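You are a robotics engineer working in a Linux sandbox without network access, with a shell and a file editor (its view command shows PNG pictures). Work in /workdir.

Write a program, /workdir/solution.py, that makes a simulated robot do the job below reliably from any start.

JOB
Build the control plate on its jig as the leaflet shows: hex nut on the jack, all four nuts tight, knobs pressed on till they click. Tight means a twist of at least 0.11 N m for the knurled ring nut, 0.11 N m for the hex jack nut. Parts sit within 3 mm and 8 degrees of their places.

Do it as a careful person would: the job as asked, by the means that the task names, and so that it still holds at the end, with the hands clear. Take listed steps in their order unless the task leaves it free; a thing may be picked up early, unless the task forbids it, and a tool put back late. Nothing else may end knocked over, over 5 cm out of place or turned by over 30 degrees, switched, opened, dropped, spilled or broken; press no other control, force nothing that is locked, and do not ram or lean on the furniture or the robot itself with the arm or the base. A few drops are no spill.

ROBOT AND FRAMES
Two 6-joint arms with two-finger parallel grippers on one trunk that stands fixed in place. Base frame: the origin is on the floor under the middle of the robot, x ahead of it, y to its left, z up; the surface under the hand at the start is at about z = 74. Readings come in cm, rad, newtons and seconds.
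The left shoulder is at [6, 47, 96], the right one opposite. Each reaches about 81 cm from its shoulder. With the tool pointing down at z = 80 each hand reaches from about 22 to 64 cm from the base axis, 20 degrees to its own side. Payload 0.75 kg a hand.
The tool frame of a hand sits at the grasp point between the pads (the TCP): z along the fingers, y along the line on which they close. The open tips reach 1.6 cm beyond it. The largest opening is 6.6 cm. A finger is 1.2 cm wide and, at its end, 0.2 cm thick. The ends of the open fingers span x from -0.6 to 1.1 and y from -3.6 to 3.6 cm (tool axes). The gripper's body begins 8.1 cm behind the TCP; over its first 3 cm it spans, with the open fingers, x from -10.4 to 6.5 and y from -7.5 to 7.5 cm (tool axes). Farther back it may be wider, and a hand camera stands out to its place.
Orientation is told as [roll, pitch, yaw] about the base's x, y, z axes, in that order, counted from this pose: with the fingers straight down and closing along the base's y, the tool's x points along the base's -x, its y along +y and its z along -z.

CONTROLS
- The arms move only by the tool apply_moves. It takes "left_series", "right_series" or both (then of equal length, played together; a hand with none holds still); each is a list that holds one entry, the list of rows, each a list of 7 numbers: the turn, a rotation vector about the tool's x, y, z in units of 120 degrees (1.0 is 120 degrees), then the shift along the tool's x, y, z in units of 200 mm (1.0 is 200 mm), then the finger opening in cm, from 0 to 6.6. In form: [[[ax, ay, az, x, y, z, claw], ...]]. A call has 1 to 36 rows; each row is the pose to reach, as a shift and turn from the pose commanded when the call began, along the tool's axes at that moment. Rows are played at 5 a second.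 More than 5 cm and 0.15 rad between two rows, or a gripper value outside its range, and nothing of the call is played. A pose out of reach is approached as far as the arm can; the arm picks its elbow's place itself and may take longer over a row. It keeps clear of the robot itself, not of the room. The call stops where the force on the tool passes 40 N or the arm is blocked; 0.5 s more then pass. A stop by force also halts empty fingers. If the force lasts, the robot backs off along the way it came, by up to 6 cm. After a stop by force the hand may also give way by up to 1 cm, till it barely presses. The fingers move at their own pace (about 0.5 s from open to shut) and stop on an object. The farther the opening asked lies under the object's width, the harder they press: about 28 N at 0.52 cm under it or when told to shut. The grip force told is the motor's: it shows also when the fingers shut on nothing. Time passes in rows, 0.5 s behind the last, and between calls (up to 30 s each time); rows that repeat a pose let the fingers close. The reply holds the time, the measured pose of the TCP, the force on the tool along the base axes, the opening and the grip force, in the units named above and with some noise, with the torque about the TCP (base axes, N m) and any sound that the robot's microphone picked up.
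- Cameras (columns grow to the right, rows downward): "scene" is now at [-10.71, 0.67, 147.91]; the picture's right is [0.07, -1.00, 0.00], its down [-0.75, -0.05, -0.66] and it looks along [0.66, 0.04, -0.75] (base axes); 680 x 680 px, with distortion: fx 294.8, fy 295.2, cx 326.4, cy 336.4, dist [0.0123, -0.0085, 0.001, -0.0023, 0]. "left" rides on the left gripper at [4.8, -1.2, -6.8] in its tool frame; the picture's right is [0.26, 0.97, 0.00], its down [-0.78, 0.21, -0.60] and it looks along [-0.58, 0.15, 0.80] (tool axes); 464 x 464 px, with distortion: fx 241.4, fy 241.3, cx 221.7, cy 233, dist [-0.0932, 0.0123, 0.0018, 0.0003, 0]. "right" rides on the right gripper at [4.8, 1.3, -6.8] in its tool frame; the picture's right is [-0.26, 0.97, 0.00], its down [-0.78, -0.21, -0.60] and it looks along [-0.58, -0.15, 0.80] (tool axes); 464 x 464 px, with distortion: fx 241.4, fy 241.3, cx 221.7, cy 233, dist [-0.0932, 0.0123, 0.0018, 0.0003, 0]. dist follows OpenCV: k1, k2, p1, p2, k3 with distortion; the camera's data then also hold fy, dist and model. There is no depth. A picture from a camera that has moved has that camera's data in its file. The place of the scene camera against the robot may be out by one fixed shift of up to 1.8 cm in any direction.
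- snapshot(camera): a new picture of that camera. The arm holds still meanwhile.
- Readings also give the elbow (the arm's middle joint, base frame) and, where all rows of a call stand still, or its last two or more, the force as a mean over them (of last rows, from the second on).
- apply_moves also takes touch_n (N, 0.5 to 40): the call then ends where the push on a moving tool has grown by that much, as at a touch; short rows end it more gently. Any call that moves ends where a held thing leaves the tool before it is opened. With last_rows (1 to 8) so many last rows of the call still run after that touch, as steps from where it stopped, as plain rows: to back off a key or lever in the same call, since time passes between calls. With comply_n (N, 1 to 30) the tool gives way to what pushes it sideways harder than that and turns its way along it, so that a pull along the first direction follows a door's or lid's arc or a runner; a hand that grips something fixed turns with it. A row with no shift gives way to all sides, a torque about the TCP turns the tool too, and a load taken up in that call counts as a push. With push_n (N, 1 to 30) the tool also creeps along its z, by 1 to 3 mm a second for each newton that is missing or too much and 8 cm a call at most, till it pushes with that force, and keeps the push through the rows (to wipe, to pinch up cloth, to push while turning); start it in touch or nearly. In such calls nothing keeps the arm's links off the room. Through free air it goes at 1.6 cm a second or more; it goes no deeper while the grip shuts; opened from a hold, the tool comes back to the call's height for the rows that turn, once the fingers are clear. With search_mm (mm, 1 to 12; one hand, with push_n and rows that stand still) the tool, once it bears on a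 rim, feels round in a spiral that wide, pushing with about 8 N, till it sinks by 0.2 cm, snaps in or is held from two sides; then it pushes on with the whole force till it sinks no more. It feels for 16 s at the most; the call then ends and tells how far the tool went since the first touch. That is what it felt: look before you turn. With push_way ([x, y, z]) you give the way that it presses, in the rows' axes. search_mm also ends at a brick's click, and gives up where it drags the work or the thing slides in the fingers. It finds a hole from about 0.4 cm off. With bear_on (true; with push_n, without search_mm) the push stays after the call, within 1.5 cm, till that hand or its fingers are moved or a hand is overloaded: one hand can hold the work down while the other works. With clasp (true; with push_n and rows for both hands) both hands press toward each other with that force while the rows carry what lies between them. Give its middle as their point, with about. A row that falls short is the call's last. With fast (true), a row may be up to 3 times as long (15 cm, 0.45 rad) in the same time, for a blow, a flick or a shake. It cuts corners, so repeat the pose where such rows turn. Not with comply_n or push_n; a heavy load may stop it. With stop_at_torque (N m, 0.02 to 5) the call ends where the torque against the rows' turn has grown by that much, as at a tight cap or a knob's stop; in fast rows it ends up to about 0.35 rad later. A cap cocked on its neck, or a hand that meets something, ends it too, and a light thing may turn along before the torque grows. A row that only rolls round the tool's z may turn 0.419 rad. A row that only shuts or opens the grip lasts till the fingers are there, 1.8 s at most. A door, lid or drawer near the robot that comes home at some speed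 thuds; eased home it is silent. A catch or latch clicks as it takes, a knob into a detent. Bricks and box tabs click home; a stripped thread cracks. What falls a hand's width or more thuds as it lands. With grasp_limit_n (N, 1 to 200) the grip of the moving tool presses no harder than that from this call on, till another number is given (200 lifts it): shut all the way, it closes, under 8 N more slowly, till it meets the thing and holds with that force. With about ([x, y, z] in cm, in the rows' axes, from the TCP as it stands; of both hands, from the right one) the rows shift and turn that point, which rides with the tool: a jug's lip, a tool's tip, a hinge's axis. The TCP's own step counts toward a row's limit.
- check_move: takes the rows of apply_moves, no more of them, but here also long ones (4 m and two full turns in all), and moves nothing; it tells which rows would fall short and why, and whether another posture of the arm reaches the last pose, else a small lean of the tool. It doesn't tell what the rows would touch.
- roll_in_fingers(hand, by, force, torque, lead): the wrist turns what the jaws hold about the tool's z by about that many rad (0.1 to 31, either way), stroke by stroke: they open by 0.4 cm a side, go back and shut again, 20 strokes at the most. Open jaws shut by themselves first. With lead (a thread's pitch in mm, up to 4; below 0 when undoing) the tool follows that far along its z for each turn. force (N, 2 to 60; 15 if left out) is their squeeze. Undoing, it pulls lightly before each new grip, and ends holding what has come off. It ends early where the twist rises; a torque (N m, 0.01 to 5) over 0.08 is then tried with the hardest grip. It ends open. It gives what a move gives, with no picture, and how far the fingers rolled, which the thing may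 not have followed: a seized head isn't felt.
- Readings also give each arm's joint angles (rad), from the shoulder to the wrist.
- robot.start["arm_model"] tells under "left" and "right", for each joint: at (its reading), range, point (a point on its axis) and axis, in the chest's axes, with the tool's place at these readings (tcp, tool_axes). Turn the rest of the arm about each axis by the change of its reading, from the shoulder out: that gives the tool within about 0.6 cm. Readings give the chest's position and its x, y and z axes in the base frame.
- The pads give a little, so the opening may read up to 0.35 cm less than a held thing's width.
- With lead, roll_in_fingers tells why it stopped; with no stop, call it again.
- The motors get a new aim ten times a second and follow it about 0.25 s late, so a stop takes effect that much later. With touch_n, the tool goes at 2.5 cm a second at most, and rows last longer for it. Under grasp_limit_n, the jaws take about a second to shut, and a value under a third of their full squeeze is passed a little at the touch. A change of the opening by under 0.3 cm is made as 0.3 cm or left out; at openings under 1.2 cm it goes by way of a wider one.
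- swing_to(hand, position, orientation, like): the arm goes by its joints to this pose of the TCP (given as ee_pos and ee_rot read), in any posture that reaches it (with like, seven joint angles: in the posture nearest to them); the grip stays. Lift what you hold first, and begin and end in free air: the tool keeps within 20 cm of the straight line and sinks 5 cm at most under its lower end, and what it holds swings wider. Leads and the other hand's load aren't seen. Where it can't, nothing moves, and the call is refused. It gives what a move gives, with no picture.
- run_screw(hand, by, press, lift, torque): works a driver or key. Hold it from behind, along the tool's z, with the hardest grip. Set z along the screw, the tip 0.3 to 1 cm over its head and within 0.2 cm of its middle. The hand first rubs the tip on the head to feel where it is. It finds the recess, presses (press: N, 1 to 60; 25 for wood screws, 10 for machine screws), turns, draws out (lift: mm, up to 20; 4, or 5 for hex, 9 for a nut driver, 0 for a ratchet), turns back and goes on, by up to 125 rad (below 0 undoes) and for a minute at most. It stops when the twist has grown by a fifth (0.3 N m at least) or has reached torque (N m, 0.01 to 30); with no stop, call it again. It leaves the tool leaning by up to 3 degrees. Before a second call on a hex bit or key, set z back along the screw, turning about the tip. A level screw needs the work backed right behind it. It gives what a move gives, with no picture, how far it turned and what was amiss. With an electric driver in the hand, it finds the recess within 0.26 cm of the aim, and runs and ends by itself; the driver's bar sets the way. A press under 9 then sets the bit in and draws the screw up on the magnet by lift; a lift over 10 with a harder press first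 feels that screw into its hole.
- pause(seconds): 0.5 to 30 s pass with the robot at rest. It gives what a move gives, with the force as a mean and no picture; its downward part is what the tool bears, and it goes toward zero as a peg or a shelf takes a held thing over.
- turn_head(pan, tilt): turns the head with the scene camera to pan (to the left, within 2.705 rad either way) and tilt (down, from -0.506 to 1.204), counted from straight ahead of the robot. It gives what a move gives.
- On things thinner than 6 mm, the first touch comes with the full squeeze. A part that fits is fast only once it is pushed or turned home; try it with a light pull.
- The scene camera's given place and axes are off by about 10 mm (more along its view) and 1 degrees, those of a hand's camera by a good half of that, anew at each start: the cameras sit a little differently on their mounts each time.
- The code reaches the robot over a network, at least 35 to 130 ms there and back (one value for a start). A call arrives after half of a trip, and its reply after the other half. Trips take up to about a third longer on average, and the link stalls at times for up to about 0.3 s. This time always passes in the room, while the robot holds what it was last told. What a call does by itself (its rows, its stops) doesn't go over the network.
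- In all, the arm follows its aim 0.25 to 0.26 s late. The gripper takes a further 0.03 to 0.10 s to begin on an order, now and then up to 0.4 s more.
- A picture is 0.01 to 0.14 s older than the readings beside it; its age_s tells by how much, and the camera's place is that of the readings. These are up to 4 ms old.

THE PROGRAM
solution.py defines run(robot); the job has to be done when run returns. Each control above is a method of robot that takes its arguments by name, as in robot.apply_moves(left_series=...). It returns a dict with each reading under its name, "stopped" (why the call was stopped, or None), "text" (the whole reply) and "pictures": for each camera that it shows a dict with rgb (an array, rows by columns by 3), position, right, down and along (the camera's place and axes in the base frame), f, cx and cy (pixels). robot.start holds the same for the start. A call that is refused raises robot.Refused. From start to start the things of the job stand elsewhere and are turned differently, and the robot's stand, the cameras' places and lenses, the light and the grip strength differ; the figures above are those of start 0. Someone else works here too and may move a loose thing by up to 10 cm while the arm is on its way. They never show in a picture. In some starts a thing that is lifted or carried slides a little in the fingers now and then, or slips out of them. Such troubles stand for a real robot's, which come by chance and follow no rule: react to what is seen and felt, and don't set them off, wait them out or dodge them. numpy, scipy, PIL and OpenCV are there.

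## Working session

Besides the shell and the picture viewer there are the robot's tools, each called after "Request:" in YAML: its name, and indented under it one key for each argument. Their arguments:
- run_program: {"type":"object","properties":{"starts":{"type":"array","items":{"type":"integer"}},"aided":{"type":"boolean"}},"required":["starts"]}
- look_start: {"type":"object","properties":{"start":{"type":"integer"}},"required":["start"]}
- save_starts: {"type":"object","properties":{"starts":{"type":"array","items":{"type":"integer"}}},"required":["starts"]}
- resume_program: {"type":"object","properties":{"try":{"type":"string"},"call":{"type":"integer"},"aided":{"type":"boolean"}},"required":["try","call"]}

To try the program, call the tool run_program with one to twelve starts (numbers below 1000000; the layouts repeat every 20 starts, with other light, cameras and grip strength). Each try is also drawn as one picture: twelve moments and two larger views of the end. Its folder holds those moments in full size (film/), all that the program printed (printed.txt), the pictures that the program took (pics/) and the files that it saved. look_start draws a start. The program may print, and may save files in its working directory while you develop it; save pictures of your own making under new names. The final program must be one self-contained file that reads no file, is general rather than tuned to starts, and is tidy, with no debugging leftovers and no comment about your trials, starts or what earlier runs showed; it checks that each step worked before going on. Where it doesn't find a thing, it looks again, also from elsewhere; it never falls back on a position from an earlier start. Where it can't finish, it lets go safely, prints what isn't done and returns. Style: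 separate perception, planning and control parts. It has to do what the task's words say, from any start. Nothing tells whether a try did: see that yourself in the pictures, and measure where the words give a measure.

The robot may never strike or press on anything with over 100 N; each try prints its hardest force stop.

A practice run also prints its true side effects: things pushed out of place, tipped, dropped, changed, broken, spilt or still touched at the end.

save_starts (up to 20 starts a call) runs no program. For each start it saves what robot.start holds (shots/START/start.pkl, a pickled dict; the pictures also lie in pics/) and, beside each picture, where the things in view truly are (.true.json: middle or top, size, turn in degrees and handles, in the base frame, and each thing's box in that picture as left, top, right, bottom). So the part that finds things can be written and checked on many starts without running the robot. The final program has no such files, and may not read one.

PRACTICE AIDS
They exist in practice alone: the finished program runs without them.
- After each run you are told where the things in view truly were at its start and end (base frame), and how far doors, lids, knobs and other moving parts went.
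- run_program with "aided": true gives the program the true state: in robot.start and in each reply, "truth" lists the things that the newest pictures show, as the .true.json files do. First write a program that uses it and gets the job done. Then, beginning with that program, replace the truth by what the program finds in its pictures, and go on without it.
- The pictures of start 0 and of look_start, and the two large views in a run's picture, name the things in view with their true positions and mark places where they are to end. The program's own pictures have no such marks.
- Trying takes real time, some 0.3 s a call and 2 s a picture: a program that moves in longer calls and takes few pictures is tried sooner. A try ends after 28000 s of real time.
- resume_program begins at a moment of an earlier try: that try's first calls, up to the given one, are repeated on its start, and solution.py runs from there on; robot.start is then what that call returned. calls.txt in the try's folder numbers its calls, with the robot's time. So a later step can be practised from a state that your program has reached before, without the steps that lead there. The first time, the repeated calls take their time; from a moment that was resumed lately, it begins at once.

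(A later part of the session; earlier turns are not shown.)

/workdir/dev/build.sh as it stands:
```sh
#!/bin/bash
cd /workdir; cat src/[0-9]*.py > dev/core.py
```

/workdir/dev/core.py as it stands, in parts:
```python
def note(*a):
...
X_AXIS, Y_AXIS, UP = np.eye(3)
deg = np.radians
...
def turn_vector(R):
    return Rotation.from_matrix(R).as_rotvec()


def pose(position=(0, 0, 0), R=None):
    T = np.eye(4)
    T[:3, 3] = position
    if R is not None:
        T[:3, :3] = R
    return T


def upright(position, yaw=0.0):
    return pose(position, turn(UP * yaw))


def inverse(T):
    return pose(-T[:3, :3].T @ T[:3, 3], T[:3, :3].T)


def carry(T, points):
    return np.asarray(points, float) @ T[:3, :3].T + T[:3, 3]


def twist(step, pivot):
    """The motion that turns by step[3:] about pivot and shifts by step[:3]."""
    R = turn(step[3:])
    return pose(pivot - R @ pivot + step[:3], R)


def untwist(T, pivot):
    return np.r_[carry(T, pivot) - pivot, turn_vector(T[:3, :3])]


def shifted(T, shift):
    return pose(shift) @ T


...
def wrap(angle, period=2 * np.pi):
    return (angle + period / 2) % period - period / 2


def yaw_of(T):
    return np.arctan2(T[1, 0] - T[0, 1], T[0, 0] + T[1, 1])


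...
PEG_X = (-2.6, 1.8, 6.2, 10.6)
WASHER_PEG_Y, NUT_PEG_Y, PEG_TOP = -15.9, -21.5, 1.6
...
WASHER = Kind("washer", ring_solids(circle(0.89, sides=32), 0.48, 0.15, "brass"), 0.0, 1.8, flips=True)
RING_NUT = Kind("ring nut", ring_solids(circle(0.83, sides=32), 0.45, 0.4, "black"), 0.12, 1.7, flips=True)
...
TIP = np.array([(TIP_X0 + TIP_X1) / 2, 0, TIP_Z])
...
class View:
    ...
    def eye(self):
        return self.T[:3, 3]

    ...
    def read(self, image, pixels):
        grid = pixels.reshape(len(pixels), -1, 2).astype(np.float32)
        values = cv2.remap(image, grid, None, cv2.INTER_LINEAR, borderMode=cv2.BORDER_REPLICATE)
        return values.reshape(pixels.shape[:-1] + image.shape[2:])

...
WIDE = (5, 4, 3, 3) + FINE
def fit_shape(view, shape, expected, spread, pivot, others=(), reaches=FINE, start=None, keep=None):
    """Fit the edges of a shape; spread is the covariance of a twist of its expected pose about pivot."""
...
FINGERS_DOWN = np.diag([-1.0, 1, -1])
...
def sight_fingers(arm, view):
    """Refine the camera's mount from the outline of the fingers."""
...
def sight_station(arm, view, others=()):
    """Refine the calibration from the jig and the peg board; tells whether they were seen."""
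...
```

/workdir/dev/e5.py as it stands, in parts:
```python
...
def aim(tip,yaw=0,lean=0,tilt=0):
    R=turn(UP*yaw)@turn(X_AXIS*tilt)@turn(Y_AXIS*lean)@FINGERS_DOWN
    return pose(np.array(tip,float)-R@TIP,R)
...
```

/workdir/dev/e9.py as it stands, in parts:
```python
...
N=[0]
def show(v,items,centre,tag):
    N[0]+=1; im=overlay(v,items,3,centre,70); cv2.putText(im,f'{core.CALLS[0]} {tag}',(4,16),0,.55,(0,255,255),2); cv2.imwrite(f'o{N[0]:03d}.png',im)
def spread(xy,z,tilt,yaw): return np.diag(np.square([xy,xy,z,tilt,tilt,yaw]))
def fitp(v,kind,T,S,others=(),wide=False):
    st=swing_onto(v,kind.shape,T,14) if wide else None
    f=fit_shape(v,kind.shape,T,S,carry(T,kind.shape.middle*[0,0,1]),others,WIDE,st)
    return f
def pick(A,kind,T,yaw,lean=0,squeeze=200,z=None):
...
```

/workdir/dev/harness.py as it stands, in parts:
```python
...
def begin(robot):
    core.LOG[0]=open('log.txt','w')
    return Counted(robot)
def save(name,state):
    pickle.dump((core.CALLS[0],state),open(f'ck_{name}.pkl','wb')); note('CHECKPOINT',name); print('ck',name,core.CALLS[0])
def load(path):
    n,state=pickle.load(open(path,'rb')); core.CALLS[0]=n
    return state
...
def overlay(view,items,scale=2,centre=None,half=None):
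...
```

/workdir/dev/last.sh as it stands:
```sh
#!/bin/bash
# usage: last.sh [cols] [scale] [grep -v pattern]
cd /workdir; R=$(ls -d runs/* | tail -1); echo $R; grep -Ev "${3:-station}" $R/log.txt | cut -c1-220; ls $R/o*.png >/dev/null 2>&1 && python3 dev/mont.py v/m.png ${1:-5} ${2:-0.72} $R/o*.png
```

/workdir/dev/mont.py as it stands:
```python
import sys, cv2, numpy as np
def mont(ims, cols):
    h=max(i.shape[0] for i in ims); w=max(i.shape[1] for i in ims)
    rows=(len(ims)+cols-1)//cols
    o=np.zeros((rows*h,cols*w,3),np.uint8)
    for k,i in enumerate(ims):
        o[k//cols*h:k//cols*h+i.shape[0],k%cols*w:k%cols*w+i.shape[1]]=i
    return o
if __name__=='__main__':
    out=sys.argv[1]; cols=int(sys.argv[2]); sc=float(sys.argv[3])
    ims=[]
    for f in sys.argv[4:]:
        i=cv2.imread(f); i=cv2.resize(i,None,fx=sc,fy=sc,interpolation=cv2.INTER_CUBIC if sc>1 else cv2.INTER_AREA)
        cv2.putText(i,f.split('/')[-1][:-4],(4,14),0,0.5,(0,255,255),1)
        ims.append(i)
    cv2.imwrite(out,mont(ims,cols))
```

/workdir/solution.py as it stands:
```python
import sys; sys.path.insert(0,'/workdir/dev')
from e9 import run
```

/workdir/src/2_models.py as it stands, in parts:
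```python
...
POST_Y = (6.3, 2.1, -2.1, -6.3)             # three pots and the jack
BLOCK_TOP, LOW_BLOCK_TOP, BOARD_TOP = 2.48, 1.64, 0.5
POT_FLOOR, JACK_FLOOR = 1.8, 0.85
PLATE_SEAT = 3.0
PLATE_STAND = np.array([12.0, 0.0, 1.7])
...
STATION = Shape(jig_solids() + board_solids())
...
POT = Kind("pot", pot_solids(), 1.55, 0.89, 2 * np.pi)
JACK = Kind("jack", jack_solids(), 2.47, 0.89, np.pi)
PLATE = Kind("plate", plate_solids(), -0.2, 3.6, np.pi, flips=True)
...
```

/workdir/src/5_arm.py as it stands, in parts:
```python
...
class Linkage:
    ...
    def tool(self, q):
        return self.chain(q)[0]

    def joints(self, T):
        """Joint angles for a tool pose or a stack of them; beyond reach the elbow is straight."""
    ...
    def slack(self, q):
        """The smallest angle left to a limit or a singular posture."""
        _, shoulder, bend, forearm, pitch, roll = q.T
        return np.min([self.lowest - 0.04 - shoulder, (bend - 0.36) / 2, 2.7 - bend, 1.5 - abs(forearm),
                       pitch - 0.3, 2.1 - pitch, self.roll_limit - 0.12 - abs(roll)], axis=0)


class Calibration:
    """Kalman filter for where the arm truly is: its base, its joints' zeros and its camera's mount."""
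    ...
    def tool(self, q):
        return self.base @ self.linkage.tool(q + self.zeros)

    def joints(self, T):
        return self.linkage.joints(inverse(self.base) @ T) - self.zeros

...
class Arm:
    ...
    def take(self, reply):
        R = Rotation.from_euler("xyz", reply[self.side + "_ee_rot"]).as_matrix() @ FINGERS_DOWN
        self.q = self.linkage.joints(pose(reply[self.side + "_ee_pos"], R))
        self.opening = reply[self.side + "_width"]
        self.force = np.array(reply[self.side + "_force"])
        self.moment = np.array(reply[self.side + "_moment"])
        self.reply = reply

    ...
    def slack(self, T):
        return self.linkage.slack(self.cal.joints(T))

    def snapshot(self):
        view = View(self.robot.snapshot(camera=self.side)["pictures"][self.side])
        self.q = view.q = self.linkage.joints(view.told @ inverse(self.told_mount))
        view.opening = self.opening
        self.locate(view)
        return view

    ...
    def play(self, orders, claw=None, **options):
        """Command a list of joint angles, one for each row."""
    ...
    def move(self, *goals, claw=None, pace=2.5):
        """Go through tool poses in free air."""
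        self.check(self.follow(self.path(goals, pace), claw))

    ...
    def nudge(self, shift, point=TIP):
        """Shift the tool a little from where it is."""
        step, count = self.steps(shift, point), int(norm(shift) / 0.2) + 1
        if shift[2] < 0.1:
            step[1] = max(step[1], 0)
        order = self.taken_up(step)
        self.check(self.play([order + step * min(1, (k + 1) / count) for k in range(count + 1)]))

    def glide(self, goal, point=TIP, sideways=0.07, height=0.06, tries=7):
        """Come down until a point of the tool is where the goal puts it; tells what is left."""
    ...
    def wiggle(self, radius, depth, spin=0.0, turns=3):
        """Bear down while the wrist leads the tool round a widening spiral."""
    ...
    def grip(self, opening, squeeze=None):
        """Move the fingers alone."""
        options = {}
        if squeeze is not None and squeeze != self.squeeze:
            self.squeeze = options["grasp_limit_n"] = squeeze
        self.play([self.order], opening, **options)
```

```bash
cd /workdir; python3 - <<'E'
s=open('src/5_arm.py').read()
s=s.replace('''        self.q = view.q = self.linkage.joints(view.told @ inverse(self.told_mount))
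        view.opening = self.opening
''','''        view.q, view.opening = self.q, self.opening
''')
open('src/5_arm.py','w').write(s)
s=open('src/2_models.py').read()
s=s.replace("POT_FLOOR, JACK_FLOOR = 1.8, 0.85","POT_FLOOR, JACK_FLOOR = 1.8, 0.78")
s=s.replace("PLATE_SEAT = 3.0","PLATE_SEAT = 3.08")
open('src/2_models.py','w').write(s)
E
bash dev/build.sh
cat > dev/e11.py <<'E'
from harness import *
from e9 import *
def recal(A):
    fresh=Calibration(A.linkage,A.cal.base,A.cal.mount); A.cal.spread=A.cal.spread+fresh.spread*.003
    A.move(shifted(A.tool,UP*5),claw=5)
    for tip,yaw,lean in [((0,-4,10),60,-10),((0,-6,9),120,0),((0,-6,9),-60,0),((2,0,9),0,-25),((4,-14,8),30,10),((0,-4,9),45,0)]:
        A.move(aim(tip,deg(yaw),deg(lean))); v=A.snapshot(); sight_fingers(A,v); sight_station(A,v,placed)
placed=[(POT.shape,pose((0,y,POT_FLOOR))) for y in POST_Y[:3]]+[(JACK.shape,pose((0,POST_Y[3],JACK_FLOOR)))]
def run(robot):
    robot=begin(robot)
    arms,origin=load('/workdir/runs/016_start15/ck_jack.pkl')
    for a in arms.values(): a.robot=robot
    A=arms['right']; recal(A)
    for k in range(4):
        A.move(aim((-2,POST_Y[k]-1,5.2),deg(20),deg(-30))); v=A.snapshot(); sight_station(A,v,placed); sh,T=placed[k]
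        f=fit_shape(v,sh,T,spread(.04,.15,.01,.05),T[:3,3],[(STATION,np.eye(4))],WIDE); note('post',k,f.score,f.T[:3,3]); show(v,[(sh,f.T,(0,255,0))],T[:3,3]+UP*1.5,'post')
    A.move(shifted(A.tool,UP*4))
    save('recal',(arms,origin))
    T=pose(PLATE_STAND); yaw=deg(90); lean=0
    for lean in deg(np.arange(0,-50,-2.)):
        if min(A.slack(aim(p,yaw,lean)) for p in [(12,0,1.5),(12,0,7),(0,0,7),(0,0,3)])>.03: break
    note('lean',np.degrees(lean))
    H=pick(A,PLATE,T,yaw,lean,z=-.25)
    target=pose((0,0,PLATE_SEAT)); G=target@inverse(H); p=H[:3,3]
    pos=lambda: ((A.tool@H)[:3,3]-target[:3,3])*10
    A.move(shifted(A.tool,UP*5.5),shifted(G,UP*4),shifted(G,UP*2.7))
    def look(tag):
        v=A.snapshot(); T=v.tool@H; sight_station(A,v,[(PLATE.shape,T),*placed]); T=v.tool@H
        f=fitp(v,PLATE,T,spread(.1,.05,.02,.02),placed); note('inhand',f.score,untwist(f.T@inverse(T),T[:3,3]),'at',f.T[:3,3],turn_vector(f.T[:3,:3]))
        N[0]+=1; cv2.imwrite(f'o{N[0]:03d}.png',overlay(v,[(PLATE.shape,f.T,(0,255,0))],1)); return inverse(v.tool)@f.T
    H=look('hover'); G=target@inverse(H); p=H[:3,3]
    A.move(shifted(G,UP*2.5),pace=.5); A.glide(shifted(G,UP*2.05),p); note('above',pos())
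    for z in (1.6,1.2,.9,.6,.3,0):
        A.move(shifted(G,UP*z),pace=.25) if z>1 else A.nudge(np.r_[0,0,z-pos()[2]/10],p)
        note('down',z,pos(),A.force)
        if pos()[2]/10>z+.15: A.wiggle(.15,.2,.015,2); note('wiggle',pos(),A.force)
    look('home')
    A.grip(4.8); A.move(shifted(A.tool,UP*3.5),pace=.8)
    v=A.snapshot(); sight_station(A,v,[(PLATE.shape,target),*placed]); f=fitp(v,PLATE,target,spread(.05,.2,.03,.02),placed); note('final',f.score,untwist(f.T@inverse(target),target[:3,3]))
    N[0]+=1; cv2.imwrite(f'o{N[0]:03d}.png',overlay(v,[(PLATE.shape,f.T,(0,255,0))],1))
    save('plate',(arms,origin))
E
sed -i 's/e9/e11/' solution.py
```

```text
(no output)
```

Request:
resume_program:
  try: "016_start15"
  call: 283

```text
start 15: the program ran to its end; ended at 560 s after 51 calls; force stops 0; side effects: none; picture: runs/017_start15/film.png
truly, at the start (base frame, cm): control pot middle [32.2, 4.2, 75.6], turned -60.0 degrees; control pot middle [28.6, -13.4, 75.6], turned -144.0 degrees; control pot middle [34.3, -6.5, 75.6], turned 109.0 degrees; jack socket middle [34.2, 20.1, 75.5], turned 22.0 degrees; bare control plate middle [52.0, -10.0, 75.8], turned -90.0 degrees; brass washer middle [37.4, -25.9, 75.7], turned 90.0 degrees; brass washer middle [41.8, -25.9, 75.7], turned 90.0 degrees; brass washer middle [46.2, -25.9, 75.7], turned 90.0 degrees; brass washer middle [50.6, -25.9, 75.7], turned 90.0 degrees; knurled ring nut middle [37.4, -31.5, 75.8], turned 90.0 degrees; knurled ring nut middle [41.8, -31.5, 75.8], turned 90.0 degrees; knurled ring nut middle [46.2, -31.5, 75.8], turned 90.0 degrees; hex jack nut middle [50.6, -31.5, 75.8], turned 90.0 degrees; cream dome knob middle [31.4, -0.3, 74.9], turned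 -91.0 degrees; cream dome knob middle [39.6, 9.7, 74.9], turned -68.0 degrees; cream dome knob middle [25.0, 5.8, 74.9], turned -26.0 degrees
truly, at the end (base frame, cm): control pot middle [39.3, -3.7, 77.4], turned -93.0 degrees; control pot middle [39.3, -7.9, 77.4], turned -93.0 degrees; control pot middle [39.3, -12.1, 77.4], turned -93.0 degrees; jack socket middle [40.0, -16.3, 76.3], turned 90.0 degrees; bare control plate middle [40.0, -10.1, 77.2], turned -90.0 degrees; brass washer middle [37.4, -25.9, 75.7], turned 90.0 degrees; brass washer middle [41.8, -25.9, 75.7], turned 90.0 degrees; knurled ring nut middle [37.4, -31.5, 75.8], turned 90.0 degrees; knurled ring nut middle [41.8, -31.5, 75.8], turned 90.0 degrees; knurled ring nut middle [46.2, -31.5, 75.8], turned 90.0 degrees; hex jack nut middle [50.6, -31.5, 75.8], turned 90.0 degrees; cream dome knob middle [31.4, -0.3, 74.9], turned -91.0 degrees; cream dome knob middle [39.6, 9.7, 74.9], turned -68.0 degrees; cream dome knob middle [25.0, 5.8, 74.9], turned -26.0 degrees; control plate leaflet middle [68.7, -8.2, 87.3], turned -86.0 degrees; red pickup middle [28.5, 27.5, 75.0], turned -87.0 degrees
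ck recal 306
ck plate 334
```

```bash
cd /workdir; dev/last.sh 4 0.8 'xxx'
```

```text
runs/017_start15
[286] station right 2.465 0.784 553.286 [-0.142  0.054  0.045  0.006  0.002  0.   ]
[288] station right 0.580 0.762 448.744 [-0.034 -0.021  0.042 -0.003  0.001 -0.001]
[291] station right 0.575 0.669 578.917 [-0.012 -0.053  0.042 -0.007 -0.001  0.   ]
[293] station right 0.854 0.715 606.692 [ 0.035 -0.016 -0.039  0.001 -0.001  0.002]
[295] station right 0.609 0.662 677.903 [-0.011  0.007  0.01   0.002 -0.001  0.   ]
[297] station right 0.452 0.723 641.448 [-0.048 -0.006 -0.042  0.003  0.     0.001]
[299] station right 0.748 0.735 375.688 [ 0.057  0.005  0.     0.001 -0.002 -0.001]
[299] post 0 0.745 [0.004 6.33  1.816]
[301] station right 0.615 0.737 523.586 [ 0.01   0.002  0.002 -0.    -0.    -0.   ]
[301] post 1 0.777 [0.021 2.088 1.812]
[303] station right 0.589 0.734 654.252 [-0.007  0.025  0.025  0.001 -0.     0.001]
[303] post 2 0.783 [ 0.017 -2.079  1.829]
[305] station right 0.586 0.733 733.232 [ 0.026  0.015  0.     0.001 -0.    -0.001]
[305] post 3 0.698 [-0.012 -6.335  0.812]
[306] CHECKPOINT recal
[306] lean -2.000
[308] station right 0.973 0.833 97.000 [ 0.002 -0.011  0.021  0.     0.     0.   ]
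[308] seen 0.885 [ 0.012  0.005 -0.002  0.    -0.    -0.001]
[312] at [-0.421  0.241 -0.444]
[313] grip 3.540 26.100
[314] station right 0.830 0.684 65.000 [0.013 0.001 0.024 0.001 0.    0.001]
[314] held 0.877 [-0.059 -0.042 -0.02  -0.     0.001 -0.001]
[316] station right 0.657 0.745 113.282 [-0.011  0.014 -0.052 -0.    -0.     0.001]
[316] inhand 0.893 [ 0.    -0.    -0.008  0.008  0.001  0.   ] at [-0.292 -0.204  4.993] [0.002 0.004 0.011]
[322] above [ 0.166  0.333 20.06 ]
[323] down 1.600 [-0.082 -0.319 16.527] [2.1 2.7 0.9]
[324] down 1.200 [ 0.846  0.997 15.975] [2.1 1.4 1.3]
[325] wiggle [-1.13  -3.058 10.268] [-2.5 -2.9  1. ]
[326] down 0.900 [-0.803 -2.764 10.161] [-4.  -2.8  0.4]
[327] down 0.600 [ 0.146 -2.137  7.837] [-1.8 -2.6  2.1]
[328] wiggle [-1.428 -1.747  4.663] [-1.4 -0.8  2.3]
[329] down 0.300 [-1.101 -1.439  4.452] [-0.3 -0.8  1.5]
[330] down 0 [-0.181 -1.223  0.838] [-1.  -0.9  2.2]
[331] station right 0.751 0.808 142.494 [ 0.032 -0.006 -0.008  0.001  0.002 -0.   ]
[331] inhand 0.861 [-0.002 -0.003  0.011  0.001 -0.006 -0.   ] at [-0.034 -0.123  3.177] [ 0.001 -0.001 -0.001]
[334] station right 0.546 0.680 207.854 [ 0.003  0.005 -0.059  0.     0.002 -0.   ]
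[334] final 0.901 [-0.043 -0.102  0.003 -0.002 -0.002 -0.002]
[334] CHECKPOINT plate
```

View /workdir/v/m.png

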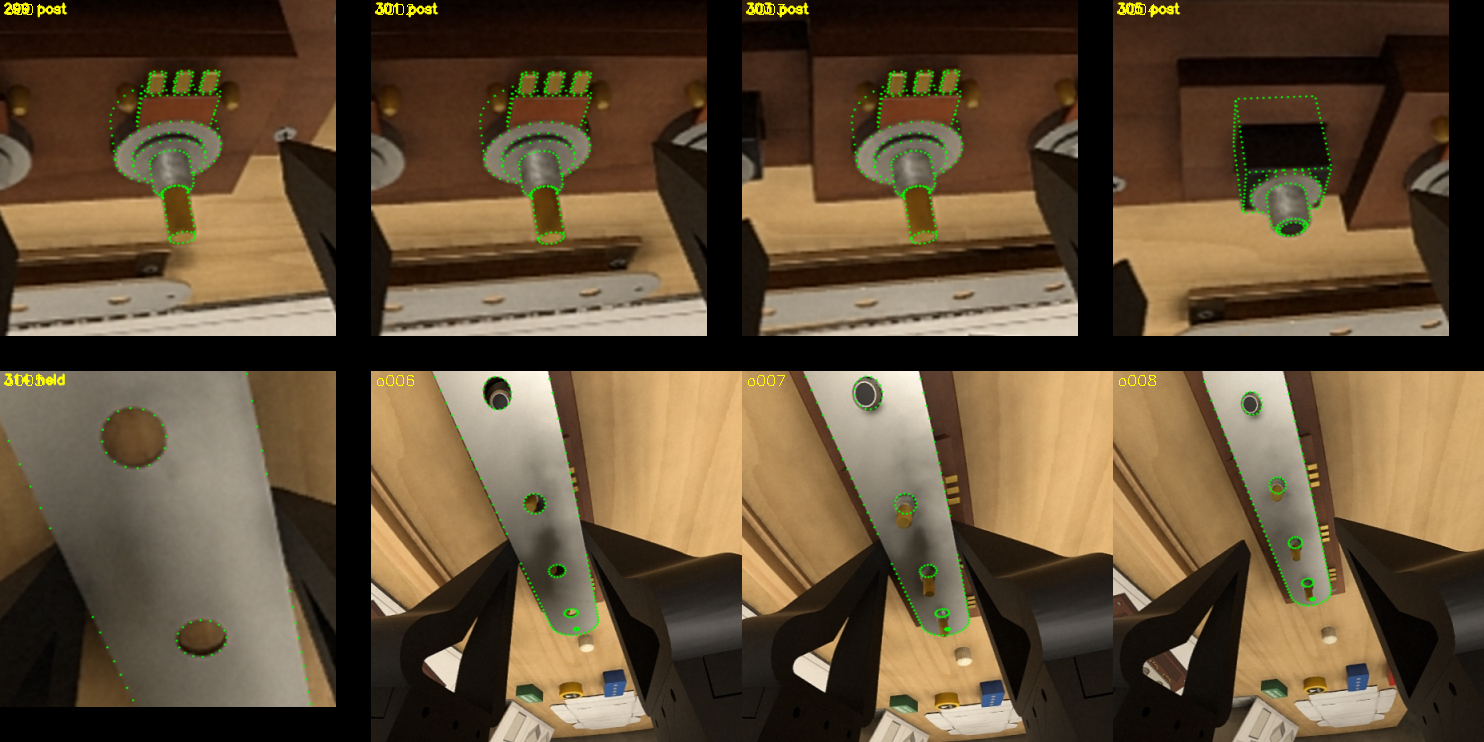

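```bash
cd /workdir; cat > dev/e12.py <<'E'
from harness import *
from e9 import *
from e11 import placed
def look(A,kind,T,S,tag,others,half=True):
    v=A.snapshot(); sight_station(A,v,[(kind.shape,T),*others]); f=fitp(v,kind,T,S,others); note(tag,f.score,f.T[:3,3],turn_vector(f.T[:3,:3]))
    show(v,[(kind.shape,f.T,(0,255,0))],T[:3,3],tag); return f.T
def thread_on(A,kind,H,y,others,stop):
    target=upright((0,y,3.28),yaw_of(A.tool@H)); G=target@inverse(H); p=H[:3,3]
    pos=lambda: ((A.tool@H)[:3,3]-[0,y,0])*10
    top=4.98 if y>-5 else 3.9
    A.move(shifted(A.tool,UP*4.5),shifted(G,UP*3),shifted(G,UP*(top-3.28+.7)))
    T=look(A,kind,A.tool@H,spread(.06,.02,.02,.02),'hover',others); H=inverse(A.tool)@T; G=target@inverse(H); p=H[:3,3]
    A.glide(shifted(G,UP*(top-3.28+.1)),p); note('above',pos())
    if y>-5:
        A.move(shifted(G,UP*1.2),pace=.25); note('shaft',pos(),A.force)
        A.glide(shifted(G,UP*.7),p); note('bush',pos(),A.force)
    A.nudge(-UP*(pos()[2]/10-stop),p); note('down',pos(),A.force)
    A.wiggle(.15,.2,0,2); note('wiggle',pos(),A.force)
    look(A,kind,A.tool@H,spread(.1,.03,.05,.02),'down',others)
    return H
def run(robot):
    robot=begin(robot)
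    arms,origin=load('/workdir/runs/017_start15/ck_plate.pkl')
    for a in arms.values(): a.robot=robot
    A=arms['right']; others=placed+[(PLATE.shape,pose((-.03,-.08,PLATE_SEAT)))]
    for k in range(4):
        T=pose((PEG_X[k],WASHER_PEG_Y,PEG_TOP)); H=pick(A,WASHER,T,deg(45),z=-.08)
        H=thread_on(A,WASHER,H,POST_Y[k],others,3.5)
        A.grip(2.6); A.move(shifted(A.tool,UP*2.5),pace=.8)
        T=look(A,WASHER,pose((0,POST_Y[k],3.28)),spread(.06,.15,.05,.02),'final',others); others.append((WASHER.shape,T))
    save('washers',(arms,origin,others))
    T=pose((PEG_X[0],NUT_PEG_Y,PEG_TOP)); H=pick(A,RING_NUT,T,deg(45),z=.0)
    H=thread_on(A,RING_NUT,H,POST_Y[2],others,3.7)
    save('nut',(arms,origin,others,H))
    r=robot.roll_in_fingers(hand='right',by=6.3,lead=1.0,torque=.15); note(r['text'])
    A.take(r); A.order=A.q.copy(); look(A,RING_NUT,A.tool@H,spread(.1,.1,.05,.02),'roll',others)
    r=robot.roll_in_fingers(hand='right',by=25,lead=1.0,torque=.15); note(r['text'])
    A.take(r); A.order=A.q.copy(); look(A,RING_NUT,A.tool@H,spread(.1,.1,.05,.02),'roll',others)
E
sed -i 's/e11/e12/' solution.py
```

```text
(no output)
```

Request:
resume_program:
  try: "017_start15"
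  call: 334

```text
start 15: the program ran to its end; ended at 819 s after 134 calls; force stops 1, the hardest at 79 N; side effects: none; picture: runs/018_start15/film.png
truly, at the start (base frame, cm): control pot middle [32.2, 4.2, 75.6], turned -60.0 degrees; control pot middle [28.6, -13.4, 75.6], turned -144.0 degrees; control pot middle [34.3, -6.5, 75.6], turned 109.0 degrees; jack socket middle [34.2, 20.1, 75.5], turned 22.0 degrees; bare control plate middle [52.0, -10.0, 75.8], turned -90.0 degrees; brass washer middle [37.4, -25.9, 75.7], turned 90.0 degrees; brass washer middle [41.8, -25.9, 75.7], turned 90.0 degrees; brass washer middle [46.2, -25.9, 75.7], turned 90.0 degrees; brass washer middle [50.6, -25.9, 75.7], turned 90.0 degrees; knurled ring nut middle [37.4, -31.5, 75.8], turned 90.0 degrees; knurled ring nut middle [41.8, -31.5, 75.8], turned 90.0 degrees; knurled ring nut middle [46.2, -31.5, 75.8], turned 90.0 degrees; hex jack nut middle [50.6, -31.5, 75.8], turned 90.0 degrees; cream dome knob middle [31.4, -0.3, 74.9], turned -91.0 degrees; cream dome knob middle [39.6, 9.7, 74.9], turned -68.0 degrees; cream dome knob middle [25.0, 5.8, 74.9], turned -26.0 degrees
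truly, at the end (base frame, cm): control pot middle [39.3, -3.7, 77.4], turned -89.0 degrees; control pot middle [39.4, -7.9, 77.4], turned -89.0 degrees; control pot middle [39.3, -12.1, 77.4], turned -89.0 degrees; jack socket middle [40.0, -16.3, 76.3], turned 90.0 degrees; bare control plate middle [40.0, -10.0, 77.1], turned -90.0 degrees; brass washer middle [39.9, -3.7, 77.3], turned 88.0 degrees; brass washer middle [40.0, -7.9, 77.3], turned 93.0 degrees; brass washer middle [40.0, -12.1, 77.3], turned -70.0 degrees; brass washer middle [40.0, -16.3, 77.3], turned 82.0 degrees; knurled ring nut middle [40.0, -12.1, 78.0], turned 119.0 degrees; knurled ring nut middle [41.8, -31.5, 75.8], turned 90.0 degrees; knurled ring nut middle [46.2, -31.5, 75.8], turned 90.0 degrees; hex jack nut middle [50.6, -31.5, 75.8], turned 90.0 degrees; cream dome knob middle [31.4, -0.3, 74.9], turned -91.0 degrees; cream dome knob middle [39.6, 9.7, 74.9], turned -68.0 degrees; cream dome knob middle [25.0, 5.8, 74.9], turned -26.0 degrees
ck washers 438
ck nut 464
```

```bash
cd /workdir; dev/last.sh 6 0.6 'station|^left|^chest|^head|right_el|right_joint|seen|^time'
```

```text
runs/018_start15
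[340] at [-0.535  0.356 -0.35 ]
[341] grip 1.670 25.700
[342] held 0.685 [-0.056  0.037  0.007  0.003 -0.004  0.   ]
[344] hover 0.715 [-0.253  6.028  5.164] [-0.001 -0.003  0.003]
[346] above [-0.383  0.212 51.026]
[347] shaft [ 1.266  0.304 45.818] [ -8.3 -10.9  -0.1]
[350] bush [ 0.054 -0.536 40.125] [-6.2 -6.7  1. ]
[351] down [-0.409 -1.097 36.071] [-4.5 -6.7  1.2]
[352] wiggle [ 0.048 -0.524 34.751] [-2.6 -2.6  5.1]
[353] down 0.704 [0.02  6.249 3.481] [ 0.029 -0.007  0.001]
[356] final 0.784 [-0.02   6.206  3.314] [ 0.027 -0.05  -0.   ]
[362] at [0.597 0.088 0.212]
[363] grip 1.670 26.400
[364] held 0.649 [-0.082 -0.061  0.002  0.002 -0.003  0.   ]
[366] hover 0.662 [-0.292  1.762  5.269] [-0.004  0.003  0.001]
[370] above [ 0.458 -0.511 51.15 ]
[371] shaft [-0.376 -0.377 43.358] [-7.  -7.6  0.8]
[378] bush [ 0.26  -0.229 38.694] [-4.9 -5.9  1.4]
[379] down [ 0.683  0.281 35.478] [-2.7 -2.1  3.1]
[380] wiggle [-0.185  0.508 33.399] [-1.3 -1.2  4.5]
[381] down 0.705 [-0.009  2.143  3.347] [ 0.023 -0.013 -0.   ]
[384] final 0.826 [-0.04   2.108  3.313] [ 0.014 -0.037  0.   ]
[394] at [-1.662  0.485 -1.636]
[395] grip 1.670 26.200
[396] held 0.718 [-0.032  0.083  0.008  0.002 -0.004  0.   ]
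[398] hover 0.654 [-0.206 -2.457  5.293] [-0.005 -0.     0.005]
[402] above [ 0.038 -0.347 51.148]
[403] shaft [-0.248 -0.747 42.708] [-6.5 -6.9  1.3]
[408] bush [-0.14   0.116 39.512] [-1.2 -1.4  2.2]
[409] down [ 1.024  0.938 38.976] [-6.  -5.9  4.4]
[410] wiggle [ 1.118  0.802 38.287] [-0.9 -0.7  7.5]
[411] down 0.698 [ 0.113 -2.031  3.828] [-0.008  0.015  0.005]
[414] final 0.786 [-0.027 -2.215  3.276] [ 0.022 -0.045 -0.   ]
[421] at [ 0.884  0.073 -0.371]
[422] grip 1.670 26.000
[423] held 0.708 [-0.012 -0.025  0.005  0.002 -0.003  0.   ]
[425] hover 0.650 [ 0.094 -6.351  4.783] [ 0.005 -0.014  0.003]
[432] above [ 0.367 -0.707 40.24 ]
[433] down [ 1.067 -0.423 35.34 ] [-4.4 -4.5  2.2]
[434] wiggle [ 0.896  0.314 34.241] [-1.8 -1.3  4.2]
[435] down 0.744 [ 0.085 -6.275  3.428] [ 0.033 -0.033  0.005]
[438] final 0.824 [ 0.001 -6.298  3.363] [ 0.018 -0.031  0.   ]
[438] CHECKPOINT washers
[448] at [0.061 1.52  2.05 ]
[449] grip 1.560 26.200
[450] held 0.638 [-0.094  0.049  0.    -0.002 -0.    -0.   ]
[452] hover 0.707 [-0.18  -2.387  5.373] [-0.007  0.007  0.002]
[456] above [ 0.154  0.216 50.642]
[457] shaft [ 1.187 -0.263 44.721] [0.3 1.2 2.3]
[461] bush [ 0.167  0.352 39.358] [-0.8 -0.9  3.1]
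[462] down [ 0.267  0.349 38.258] [-2.1 -2.7  5.1]
[463] wiggle [ 0.591  0.12  37.955] [-1.5 -1.5  9.3]
[464] down 0.705 [ 0.106 -2.05   3.8  ] [ 0.009  0.008 -0.004]
[464] CHECKPOINT nut
[465] time_s: 805.5
right_ee_pos: [39.9, -11.88, 78.91]
right_ee_rot: [0.017, 0.021, 0.077]
right_force: [4.9, 5.6, 3.1]
right_mean force: [4.66, 5.48, 3.42]
right_moment: [-0.15, 0.08, 0.05]
right_width: 6.43
right_grasp_force: 0.1
fingers rolled: 6.301
strokes: 5
[466] roll 0.419 [-0.374 -2.062  3.313] [-0.049  0.113 -0.706]
[467] time_s: 818.4
right_ee_pos: [40.03, -11.76, 79.5]
right_ee_rot: [-0.018, 0.024, -1.646]
right_force: [-0.2, -0.6, 0.9]
right_moment: [-0.02, 0.06, -0.03]
right_width: 1.63
right_grasp_force: 8.4
stops so far: 1, the hardest at 79 N
stopped: the force on the tool passed its limit at 79 N (the readings are from after the stop); the commanded pose is now the measured one
fingers rolled: 1.92
strokes: 2
[468] roll 0.341 [ 0.115 -1.505  3.793] [-0.058  0.072 -2.429]
```

```bash
cd /workdir; R=runs/018_start15; python3 dev/mont.py v/m.png 4 0.9 $(ls $R/o*.png | sed -n '3,4p;11,12p;15,21p')
```

```text
(no output)
```

View /workdir/v/m.png

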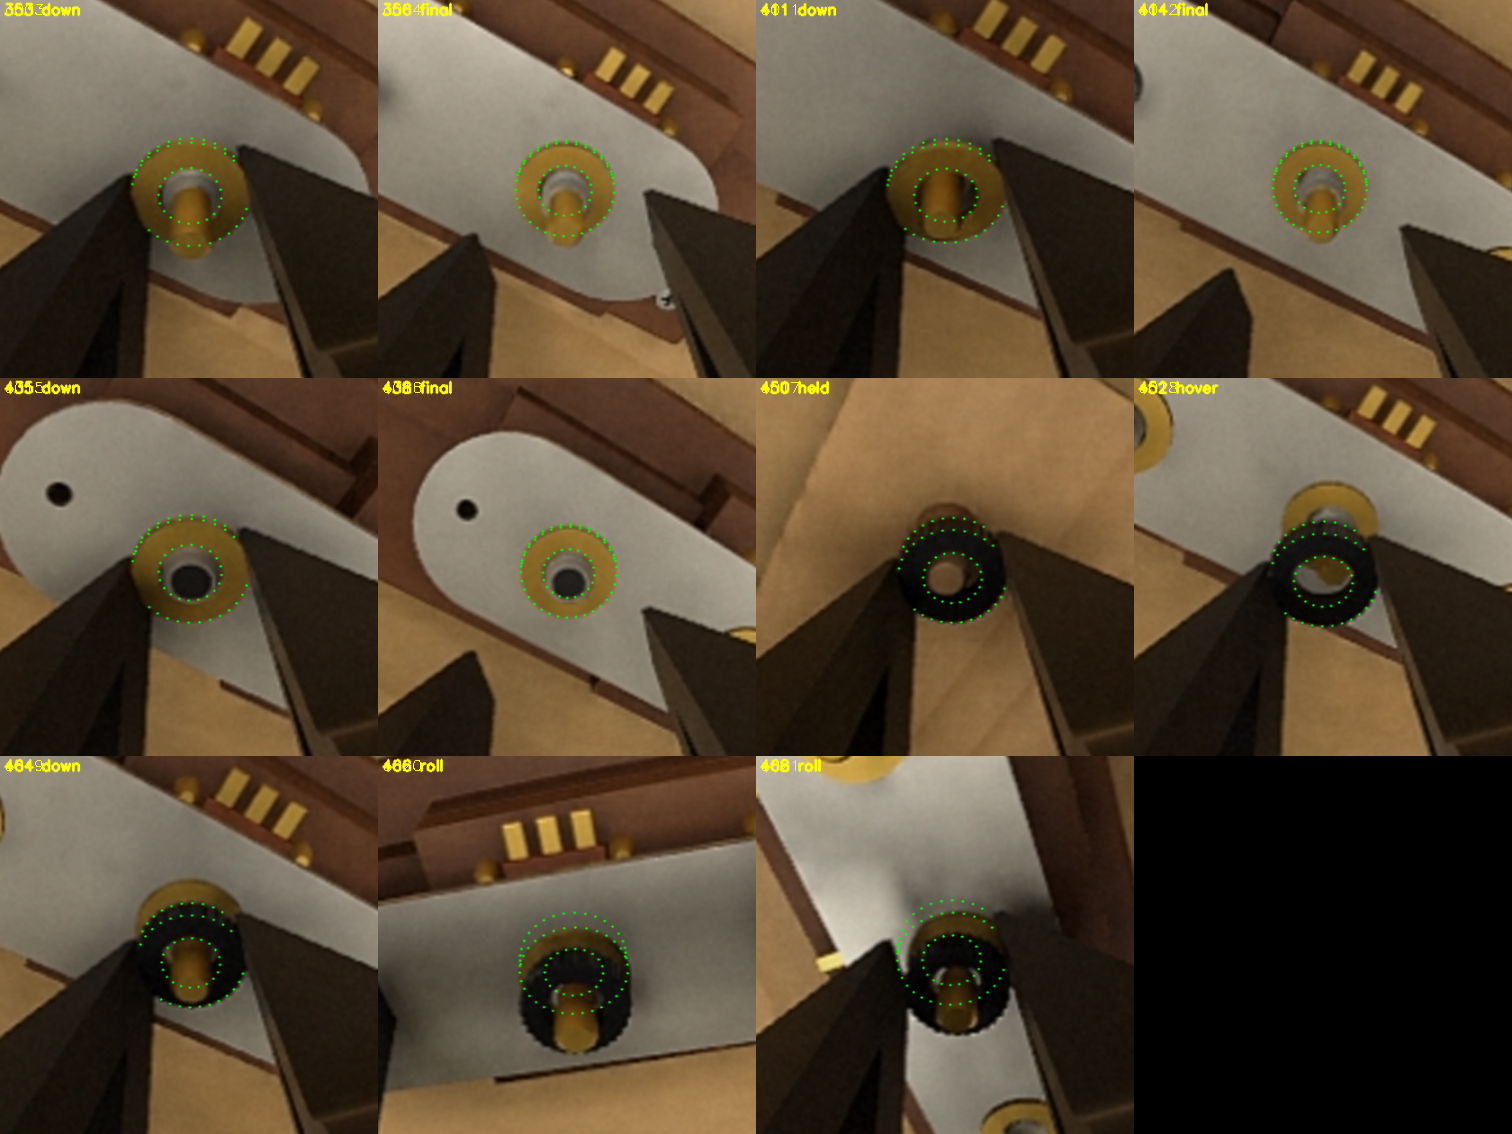

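```bash
cd /workdir; cat > dev/e13.py <<'E'
from harness import *
from e9 import *
from e12 import look
def sounds(A): return [l for l in A.reply['text'].split('\n') if not l.startswith(('left','right','chest','head','time','stops so'))]
def spin(A,axis,angle,extra=np.zeros(6)):
    """turn about the vertical through axis, keeping the present load"""
    T0=A.tool; q0=A.q; n=int(abs(angle)/.12)+1
    O=[]
    for k in range(1,n+1):
        d=A.cal.joints(twist(np.r_[0,0,0,0,0,angle*k/n],axis)@T0)-q0; d[5]=wrap(d[5]+angle*k/n)-angle*k/n; O.append(A.order+d+extra*k/n)
    return A.play(O+O[-1:])
def run(robot):
    robot=begin(robot)
    arms,origin,others,H=load('/workdir/runs/018_start15/ck_nut.pkl')
    for a in arms.values(): a.robot=robot
    A=arms['right']; note('H',H[:3,3],A.q)
    pos=lambda: ((A.tool@H)[:3,3]-[0,POST_Y[2],0])*10
    A.move(shifted(A.tool,UP*.4),pace=.3)
    G=upright((0,POST_Y[2],3.9),yaw_of(A.tool@H)+2.6)@inverse(H); A.move(G); p=H[:3,3]
    T=look(A,RING_NUT,A.tool@H,spread(.1,.03,.05,.02),'up',others); H=inverse(A.tool)@T
    G=upright((0,POST_Y[2],3.85),yaw_of(A.tool@H))@inverse(H); A.glide(G,H[:3,3]); A.wiggle(.1,.35,0,1); note('set',pos(),A.force)
    for i in range(13):
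        st=spin(A,(A.tool@H)[:3,3],-.4); note('turn',A.q[5],pos(),A.force,A.moment,(A.q-A.order)*1e3,st,sounds(A))
        if i%4==3: look(A,RING_NUT,A.tool@H,spread(.1,.03,.05,.02),'turn',others)
    save('turned',(arms,origin,others,H))
    A.move(shifted(A.tool,UP*.4),pace=.3); note('pull',pos(),A.force); look(A,RING_NUT,A.tool@H,spread(.1,.03,.05,.02),'pull',others)
E
sed -i 's/e12/e13/' solution.py
```

```text
(no output)
```

Request:
resume_program:
  try: "018_start15"
  call: 464

```text
start 15: the program ran to its end; ended at 767 s after 24 calls; force stops 0; side effects: cp nut1 is still touched; picture: runs/019_start15/film.png
truly, at the start (base frame, cm): control pot middle [32.2, 4.2, 75.6], turned -60.0 degrees; control pot middle [28.6, -13.4, 75.6], turned -144.0 degrees; control pot middle [34.3, -6.5, 75.6], turned 109.0 degrees; jack socket middle [34.2, 20.1, 75.5], turned 22.0 degrees; bare control plate middle [52.0, -10.0, 75.8], turned -90.0 degrees; brass washer middle [37.4, -25.9, 75.7], turned 90.0 degrees; brass washer middle [41.8, -25.9, 75.7], turned 90.0 degrees; brass washer middle [46.2, -25.9, 75.7], turned 90.0 degrees; brass washer middle [50.6, -25.9, 75.7], turned 90.0 degrees; knurled ring nut middle [37.4, -31.5, 75.8], turned 90.0 degrees; knurled ring nut middle [41.8, -31.5, 75.8], turned 90.0 degrees; knurled ring nut middle [46.2, -31.5, 75.8], turned 90.0 degrees; hex jack nut middle [50.6, -31.5, 75.8], turned 90.0 degrees; cream dome knob middle [31.4, -0.3, 74.9], turned -91.0 degrees; cream dome knob middle [39.6, 9.7, 74.9], turned -68.0 degrees; cream dome knob middle [25.0, 5.8, 74.9], turned -26.0 degrees
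truly, at the end (base frame, cm): control pot middle [39.3, -3.7, 77.4], turned -91.0 degrees; control pot middle [39.3, -7.9, 77.4], turned -92.0 degrees; control pot middle [40.5, -12.5, 77.6], turned 47.0 degrees; jack socket middle [40.0, -16.3, 76.3], turned 90.0 degrees; bare control plate middle [40.0, -10.0, 77.4], turned -90.0 degrees; brass washer middle [40.0, -3.7, 77.4], turned 90.0 degrees; brass washer middle [40.0, -7.9, 77.5], turned 90.0 degrees; brass washer middle [40.0, -12.1, 77.6], turned 90.0 degrees; brass washer middle [40.0, -16.3, 77.7], turned 88.0 degrees; knurled ring nut middle [40.0, -12.1, 78.3], turned -59.0 degrees; knurled ring nut middle [41.8, -31.5, 75.8], turned 90.0 degrees; knurled ring nut middle [46.2, -31.5, 75.8], turned 90.0 degrees; hex jack nut middle [50.6, -31.5, 75.8], turned 90.0 degrees; cream dome knob middle [31.4, -0.3, 74.9], turned -91.0 degrees; cream dome knob middle [39.6, 9.7, 74.9], turned -68.0 degrees; cream dome knob middle [25.0, 5.8, 74.9], turned -26.0 degrees
ck turned 486
```

```bash
cd /workdir; dev/last.sh 5 0.7 'station'
```

```text
runs/019_start15
[464] H [ 0.449 -0.018  1.689] [ 0.8   -0.691  1.252  0.003  0.992  0.019]
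[468] up 0.675 [-0.055 -2.139  4.04 ] [-0.003 -0.     2.596]
[470] set [-0.201 -0.167 37.899] [-5.8 -5.5  4.7]
[471] turn -2.170 [-0.327 -0.348 38.106] [-5.4 -5.3  5. ] [ 0.2  -0.13  0.07] [-2.609 -8.632 -3.929 -2.466  0.496 -9.459] None []
[472] turn -1.768 [-0.186 -0.192 37.913] [-5.8 -5.1  3.9] [ 0.21 -0.16  0.02] [-2.046 -8.546 -3.311 -3.922 -1.674 -5.187] None []
[473] turn -1.374 [-0.142 -0.124 38.125] [-5.5 -5.6  6. ] [ 0.19 -0.11  0.03] [-0.68  -8.624 -3.949 -7.436 -0.763 -6.993] None []
[474] turn -0.974 [-0.063 -0.311 37.915] [-4.7 -5.1  4.3] [ 0.19 -0.17  0.03] [ -0.282 -10.605   0.672  -9.549  -6.836  -1.461] None []
[475] turn 0.717 [-0.021 -2.117  3.796] [ 0.002 -0.005  1.007]
[476] turn -0.583 [-0.293 -0.358 38.046] [-2.9 -4.1  4.7] [ 0.04 -0.05  0.02] [ -1.728 -10.302   0.069  -5.343  -5.343  -5.174] None []
[477] turn -0.192 [-0.117 -0.157 38.042] [-0.2  0.2  7.1] [-0.2   0.1   0.06] [-0.952 -9.274 -1.899 -7.257 -4.014 -7.38 ] None []
[478] turn 0.201 [ 0.118 -0.174 38.067] [ 0.8 -0.5  7.3] [-0.24  0.12  0.05] [-1.303 -5.862 -8.498 -7.305  3.881 -9.704] None []
[479] turn 0.593 [ 0.116  0.381 37.896] [2.2 1.3 9.6] [-0.25  0.11  0.06] [ -2.711  -2.592 -13.995  -1.51    8.953 -12.177] None []
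[480] turn 0.732 [ 0.028 -2.069  3.791] [-0.003  0.003 -0.589]
[481] turn 0.994 [ 0.655  0.591 37.601] [ 2.   0.4 10.5] [ 0.06 -0.01  0.03] [-2.381 -4.701 -9.002 -2.866 -0.477 -7.14 ] None []
[482] turn 1.403 [ 0.458  0.681 37.488] [ 2.9  2.9 11.8] [-0.11  0.25  0.01] [ -1.313  -2.591 -12.682  -4.693   4.604  -0.91 ] None []
[483] turn 1.806 [ 0.639  0.692 37.378] [ 3.7  4.1 10.8] [-0.07  0.29 -0.02] [ -1.306  -0.365 -16.584  -5.411   8.942  -2.37 ] None []
[484] turn 2.216 [ 0.811  0.612 37.266] [2.1 1.3 9.5] [-0.06  0.17 -0.02] [ -1.129  -1.167 -14.569  -6.853   5.809   1.784] None []
[485] turn 0.652 [ 0.076 -2.039  3.73 ] [-0.026  0.03  -2.199]
[486] turn 2.618 [ 0.413  0.648 37.184] [ 3.9  3.6 11. ] [-0.12  0.17  0.02] [-2.114 -4.154 -8.329 -3.314 -1.686 -5.014] None []
[486] CHECKPOINT turned
[487] pull [ 0.217  0.416 39.777] [ 1.2  1.7 -6.6]
[488] pull 0.699 [ 0.02  -2.069  3.982] [-0.022  0.009 -2.594]
```

View /workdir/v/m.png

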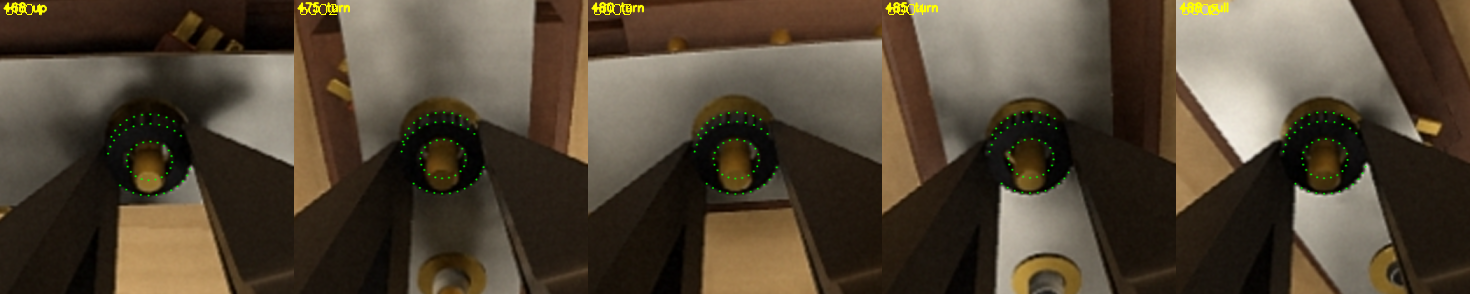

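```bash
cd /workdir; cat > dev/e14.py <<'E'
from harness import *
from e9 import *
from e12 import look
from e13 import spin,sounds
def run(robot):
    robot=begin(robot)
    arms,origin,others,H=load('/workdir/runs/018_start15/ck_nut.pkl')
    for a in arms.values(): a.robot=robot
    A=arms['right']; axis=np.array([0,POST_Y[2],0]); z=3.8
    for s in range(7):
        M=[];W=[];Z=[]
        while A.q[5]<2.45:
            st=spin(A,(A.tool@H)[:3,3],-.4); M.append(A.moment[2]); W.append((A.q-A.order)[5]*1e3); Z.append(carry(A.tool,TIP)[2])
            if st or sounds(A): note(st,sounds(A))
            if abs(W[-1])>60 or st: break
        note('M',np.array(M)); note('W',np.array(W).round()); note('Z',np.array(Z),A.force)
        A.grip(2.5)
        T=look(A,RING_NUT,pose(axis+UP*z),spread(.04,.15,.02,.02),'nut',others); z=T[2,3]; axis=T[:3,3]*[1,1,0]
        if abs(W[-1])>60: break
        yaw=yaw_of(A.tool@pose(R=FINGERS_DOWN))+A.q[5]+2.6
        G=aim(axis+UP*(max(z,3.43)+.13),yaw)@pose((.15,0,0))
        A.move(shifted(A.tool,UP*.4),shifted(G,UP*.5)); A.glide(G); A.grip(0); note('regrip',carry(A.tool,TIP),A.opening)
        H=inverse(A.tool)@pose(axis+UP*z)
        save(f's{s}',(arms,origin,others,H,z))
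E
sed -i 's/e13/e14/' solution.py
```

```text
(no output)
```

Request:
resume_program:
  try: "018_start15"
  call: 464

```text
start 15: the program ran to its end; ended at 1004 s after 157 calls; force stops 0; side effects: cp nut1 is still touched; picture: runs/020_start15/film.png
truly, at the start (base frame, cm): control pot middle [32.2, 4.2, 75.6], turned -60.0 degrees; control pot middle [28.6, -13.4, 75.6], turned -144.0 degrees; control pot middle [34.3, -6.5, 75.6], turned 109.0 degrees; jack socket middle [34.2, 20.1, 75.5], turned 22.0 degrees; bare control plate middle [52.0, -10.0, 75.8], turned -90.0 degrees; brass washer middle [37.4, -25.9, 75.7], turned 90.0 degrees; brass washer middle [41.8, -25.9, 75.7], turned 90.0 degrees; brass washer middle [46.2, -25.9, 75.7], turned 90.0 degrees; brass washer middle [50.6, -25.9, 75.7], turned 90.0 degrees; knurled ring nut middle [37.4, -31.5, 75.8], turned 90.0 degrees; knurled ring nut middle [41.8, -31.5, 75.8], turned 90.0 degrees; knurled ring nut middle [46.2, -31.5, 75.8], turned 90.0 degrees; hex jack nut middle [50.6, -31.5, 75.8], turned 90.0 degrees; cream dome knob middle [31.4, -0.3, 74.9], turned -91.0 degrees; cream dome knob middle [39.6, 9.7, 74.9], turned -68.0 degrees; cream dome knob middle [25.0, 5.8, 74.9], turned -26.0 degrees
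truly, at the end (base frame, cm): control pot middle [39.4, -3.7, 77.4], turned -91.0 degrees; control pot middle [39.4, -7.9, 77.4], turned -91.0 degrees; control pot middle [39.4, -12.1, 77.4], turned -87.0 degrees; jack socket middle [40.0, -16.3, 76.3], turned 90.0 degrees; bare control plate middle [40.0, -10.0, 77.2], turned -90.0 degrees; brass washer middle [40.0, -3.7, 77.3], turned 89.0 degrees; brass washer middle [40.0, -7.9, 77.3], turned 89.0 degrees; brass washer middle [40.0, -12.0, 77.3], turned 91.0 degrees; brass washer middle [40.0, -16.3, 77.4], turned 88.0 degrees; knurled ring nut middle [40.0, -12.0, 77.7], turned -45.0 degrees; knurled ring nut middle [41.8, -31.5, 75.8], turned 90.0 degrees; knurled ring nut middle [46.2, -31.5, 75.8], turned 90.0 degrees; hex jack nut middle [50.6, -31.5, 75.8], turned 90.0 degrees; cream dome knob middle [31.4, -0.3, 74.9], turned -91.0 degrees; cream dome knob middle [39.6, 9.7, 74.9], turned -68.0 degrees; cream dome knob middle [25.0, 5.8, 74.9], turned -26.0 degrees
ck s0 482
ck s1 506
ck s2 529
ck s3 551
ck s4 577
ck s5 599
ck s6 621
```

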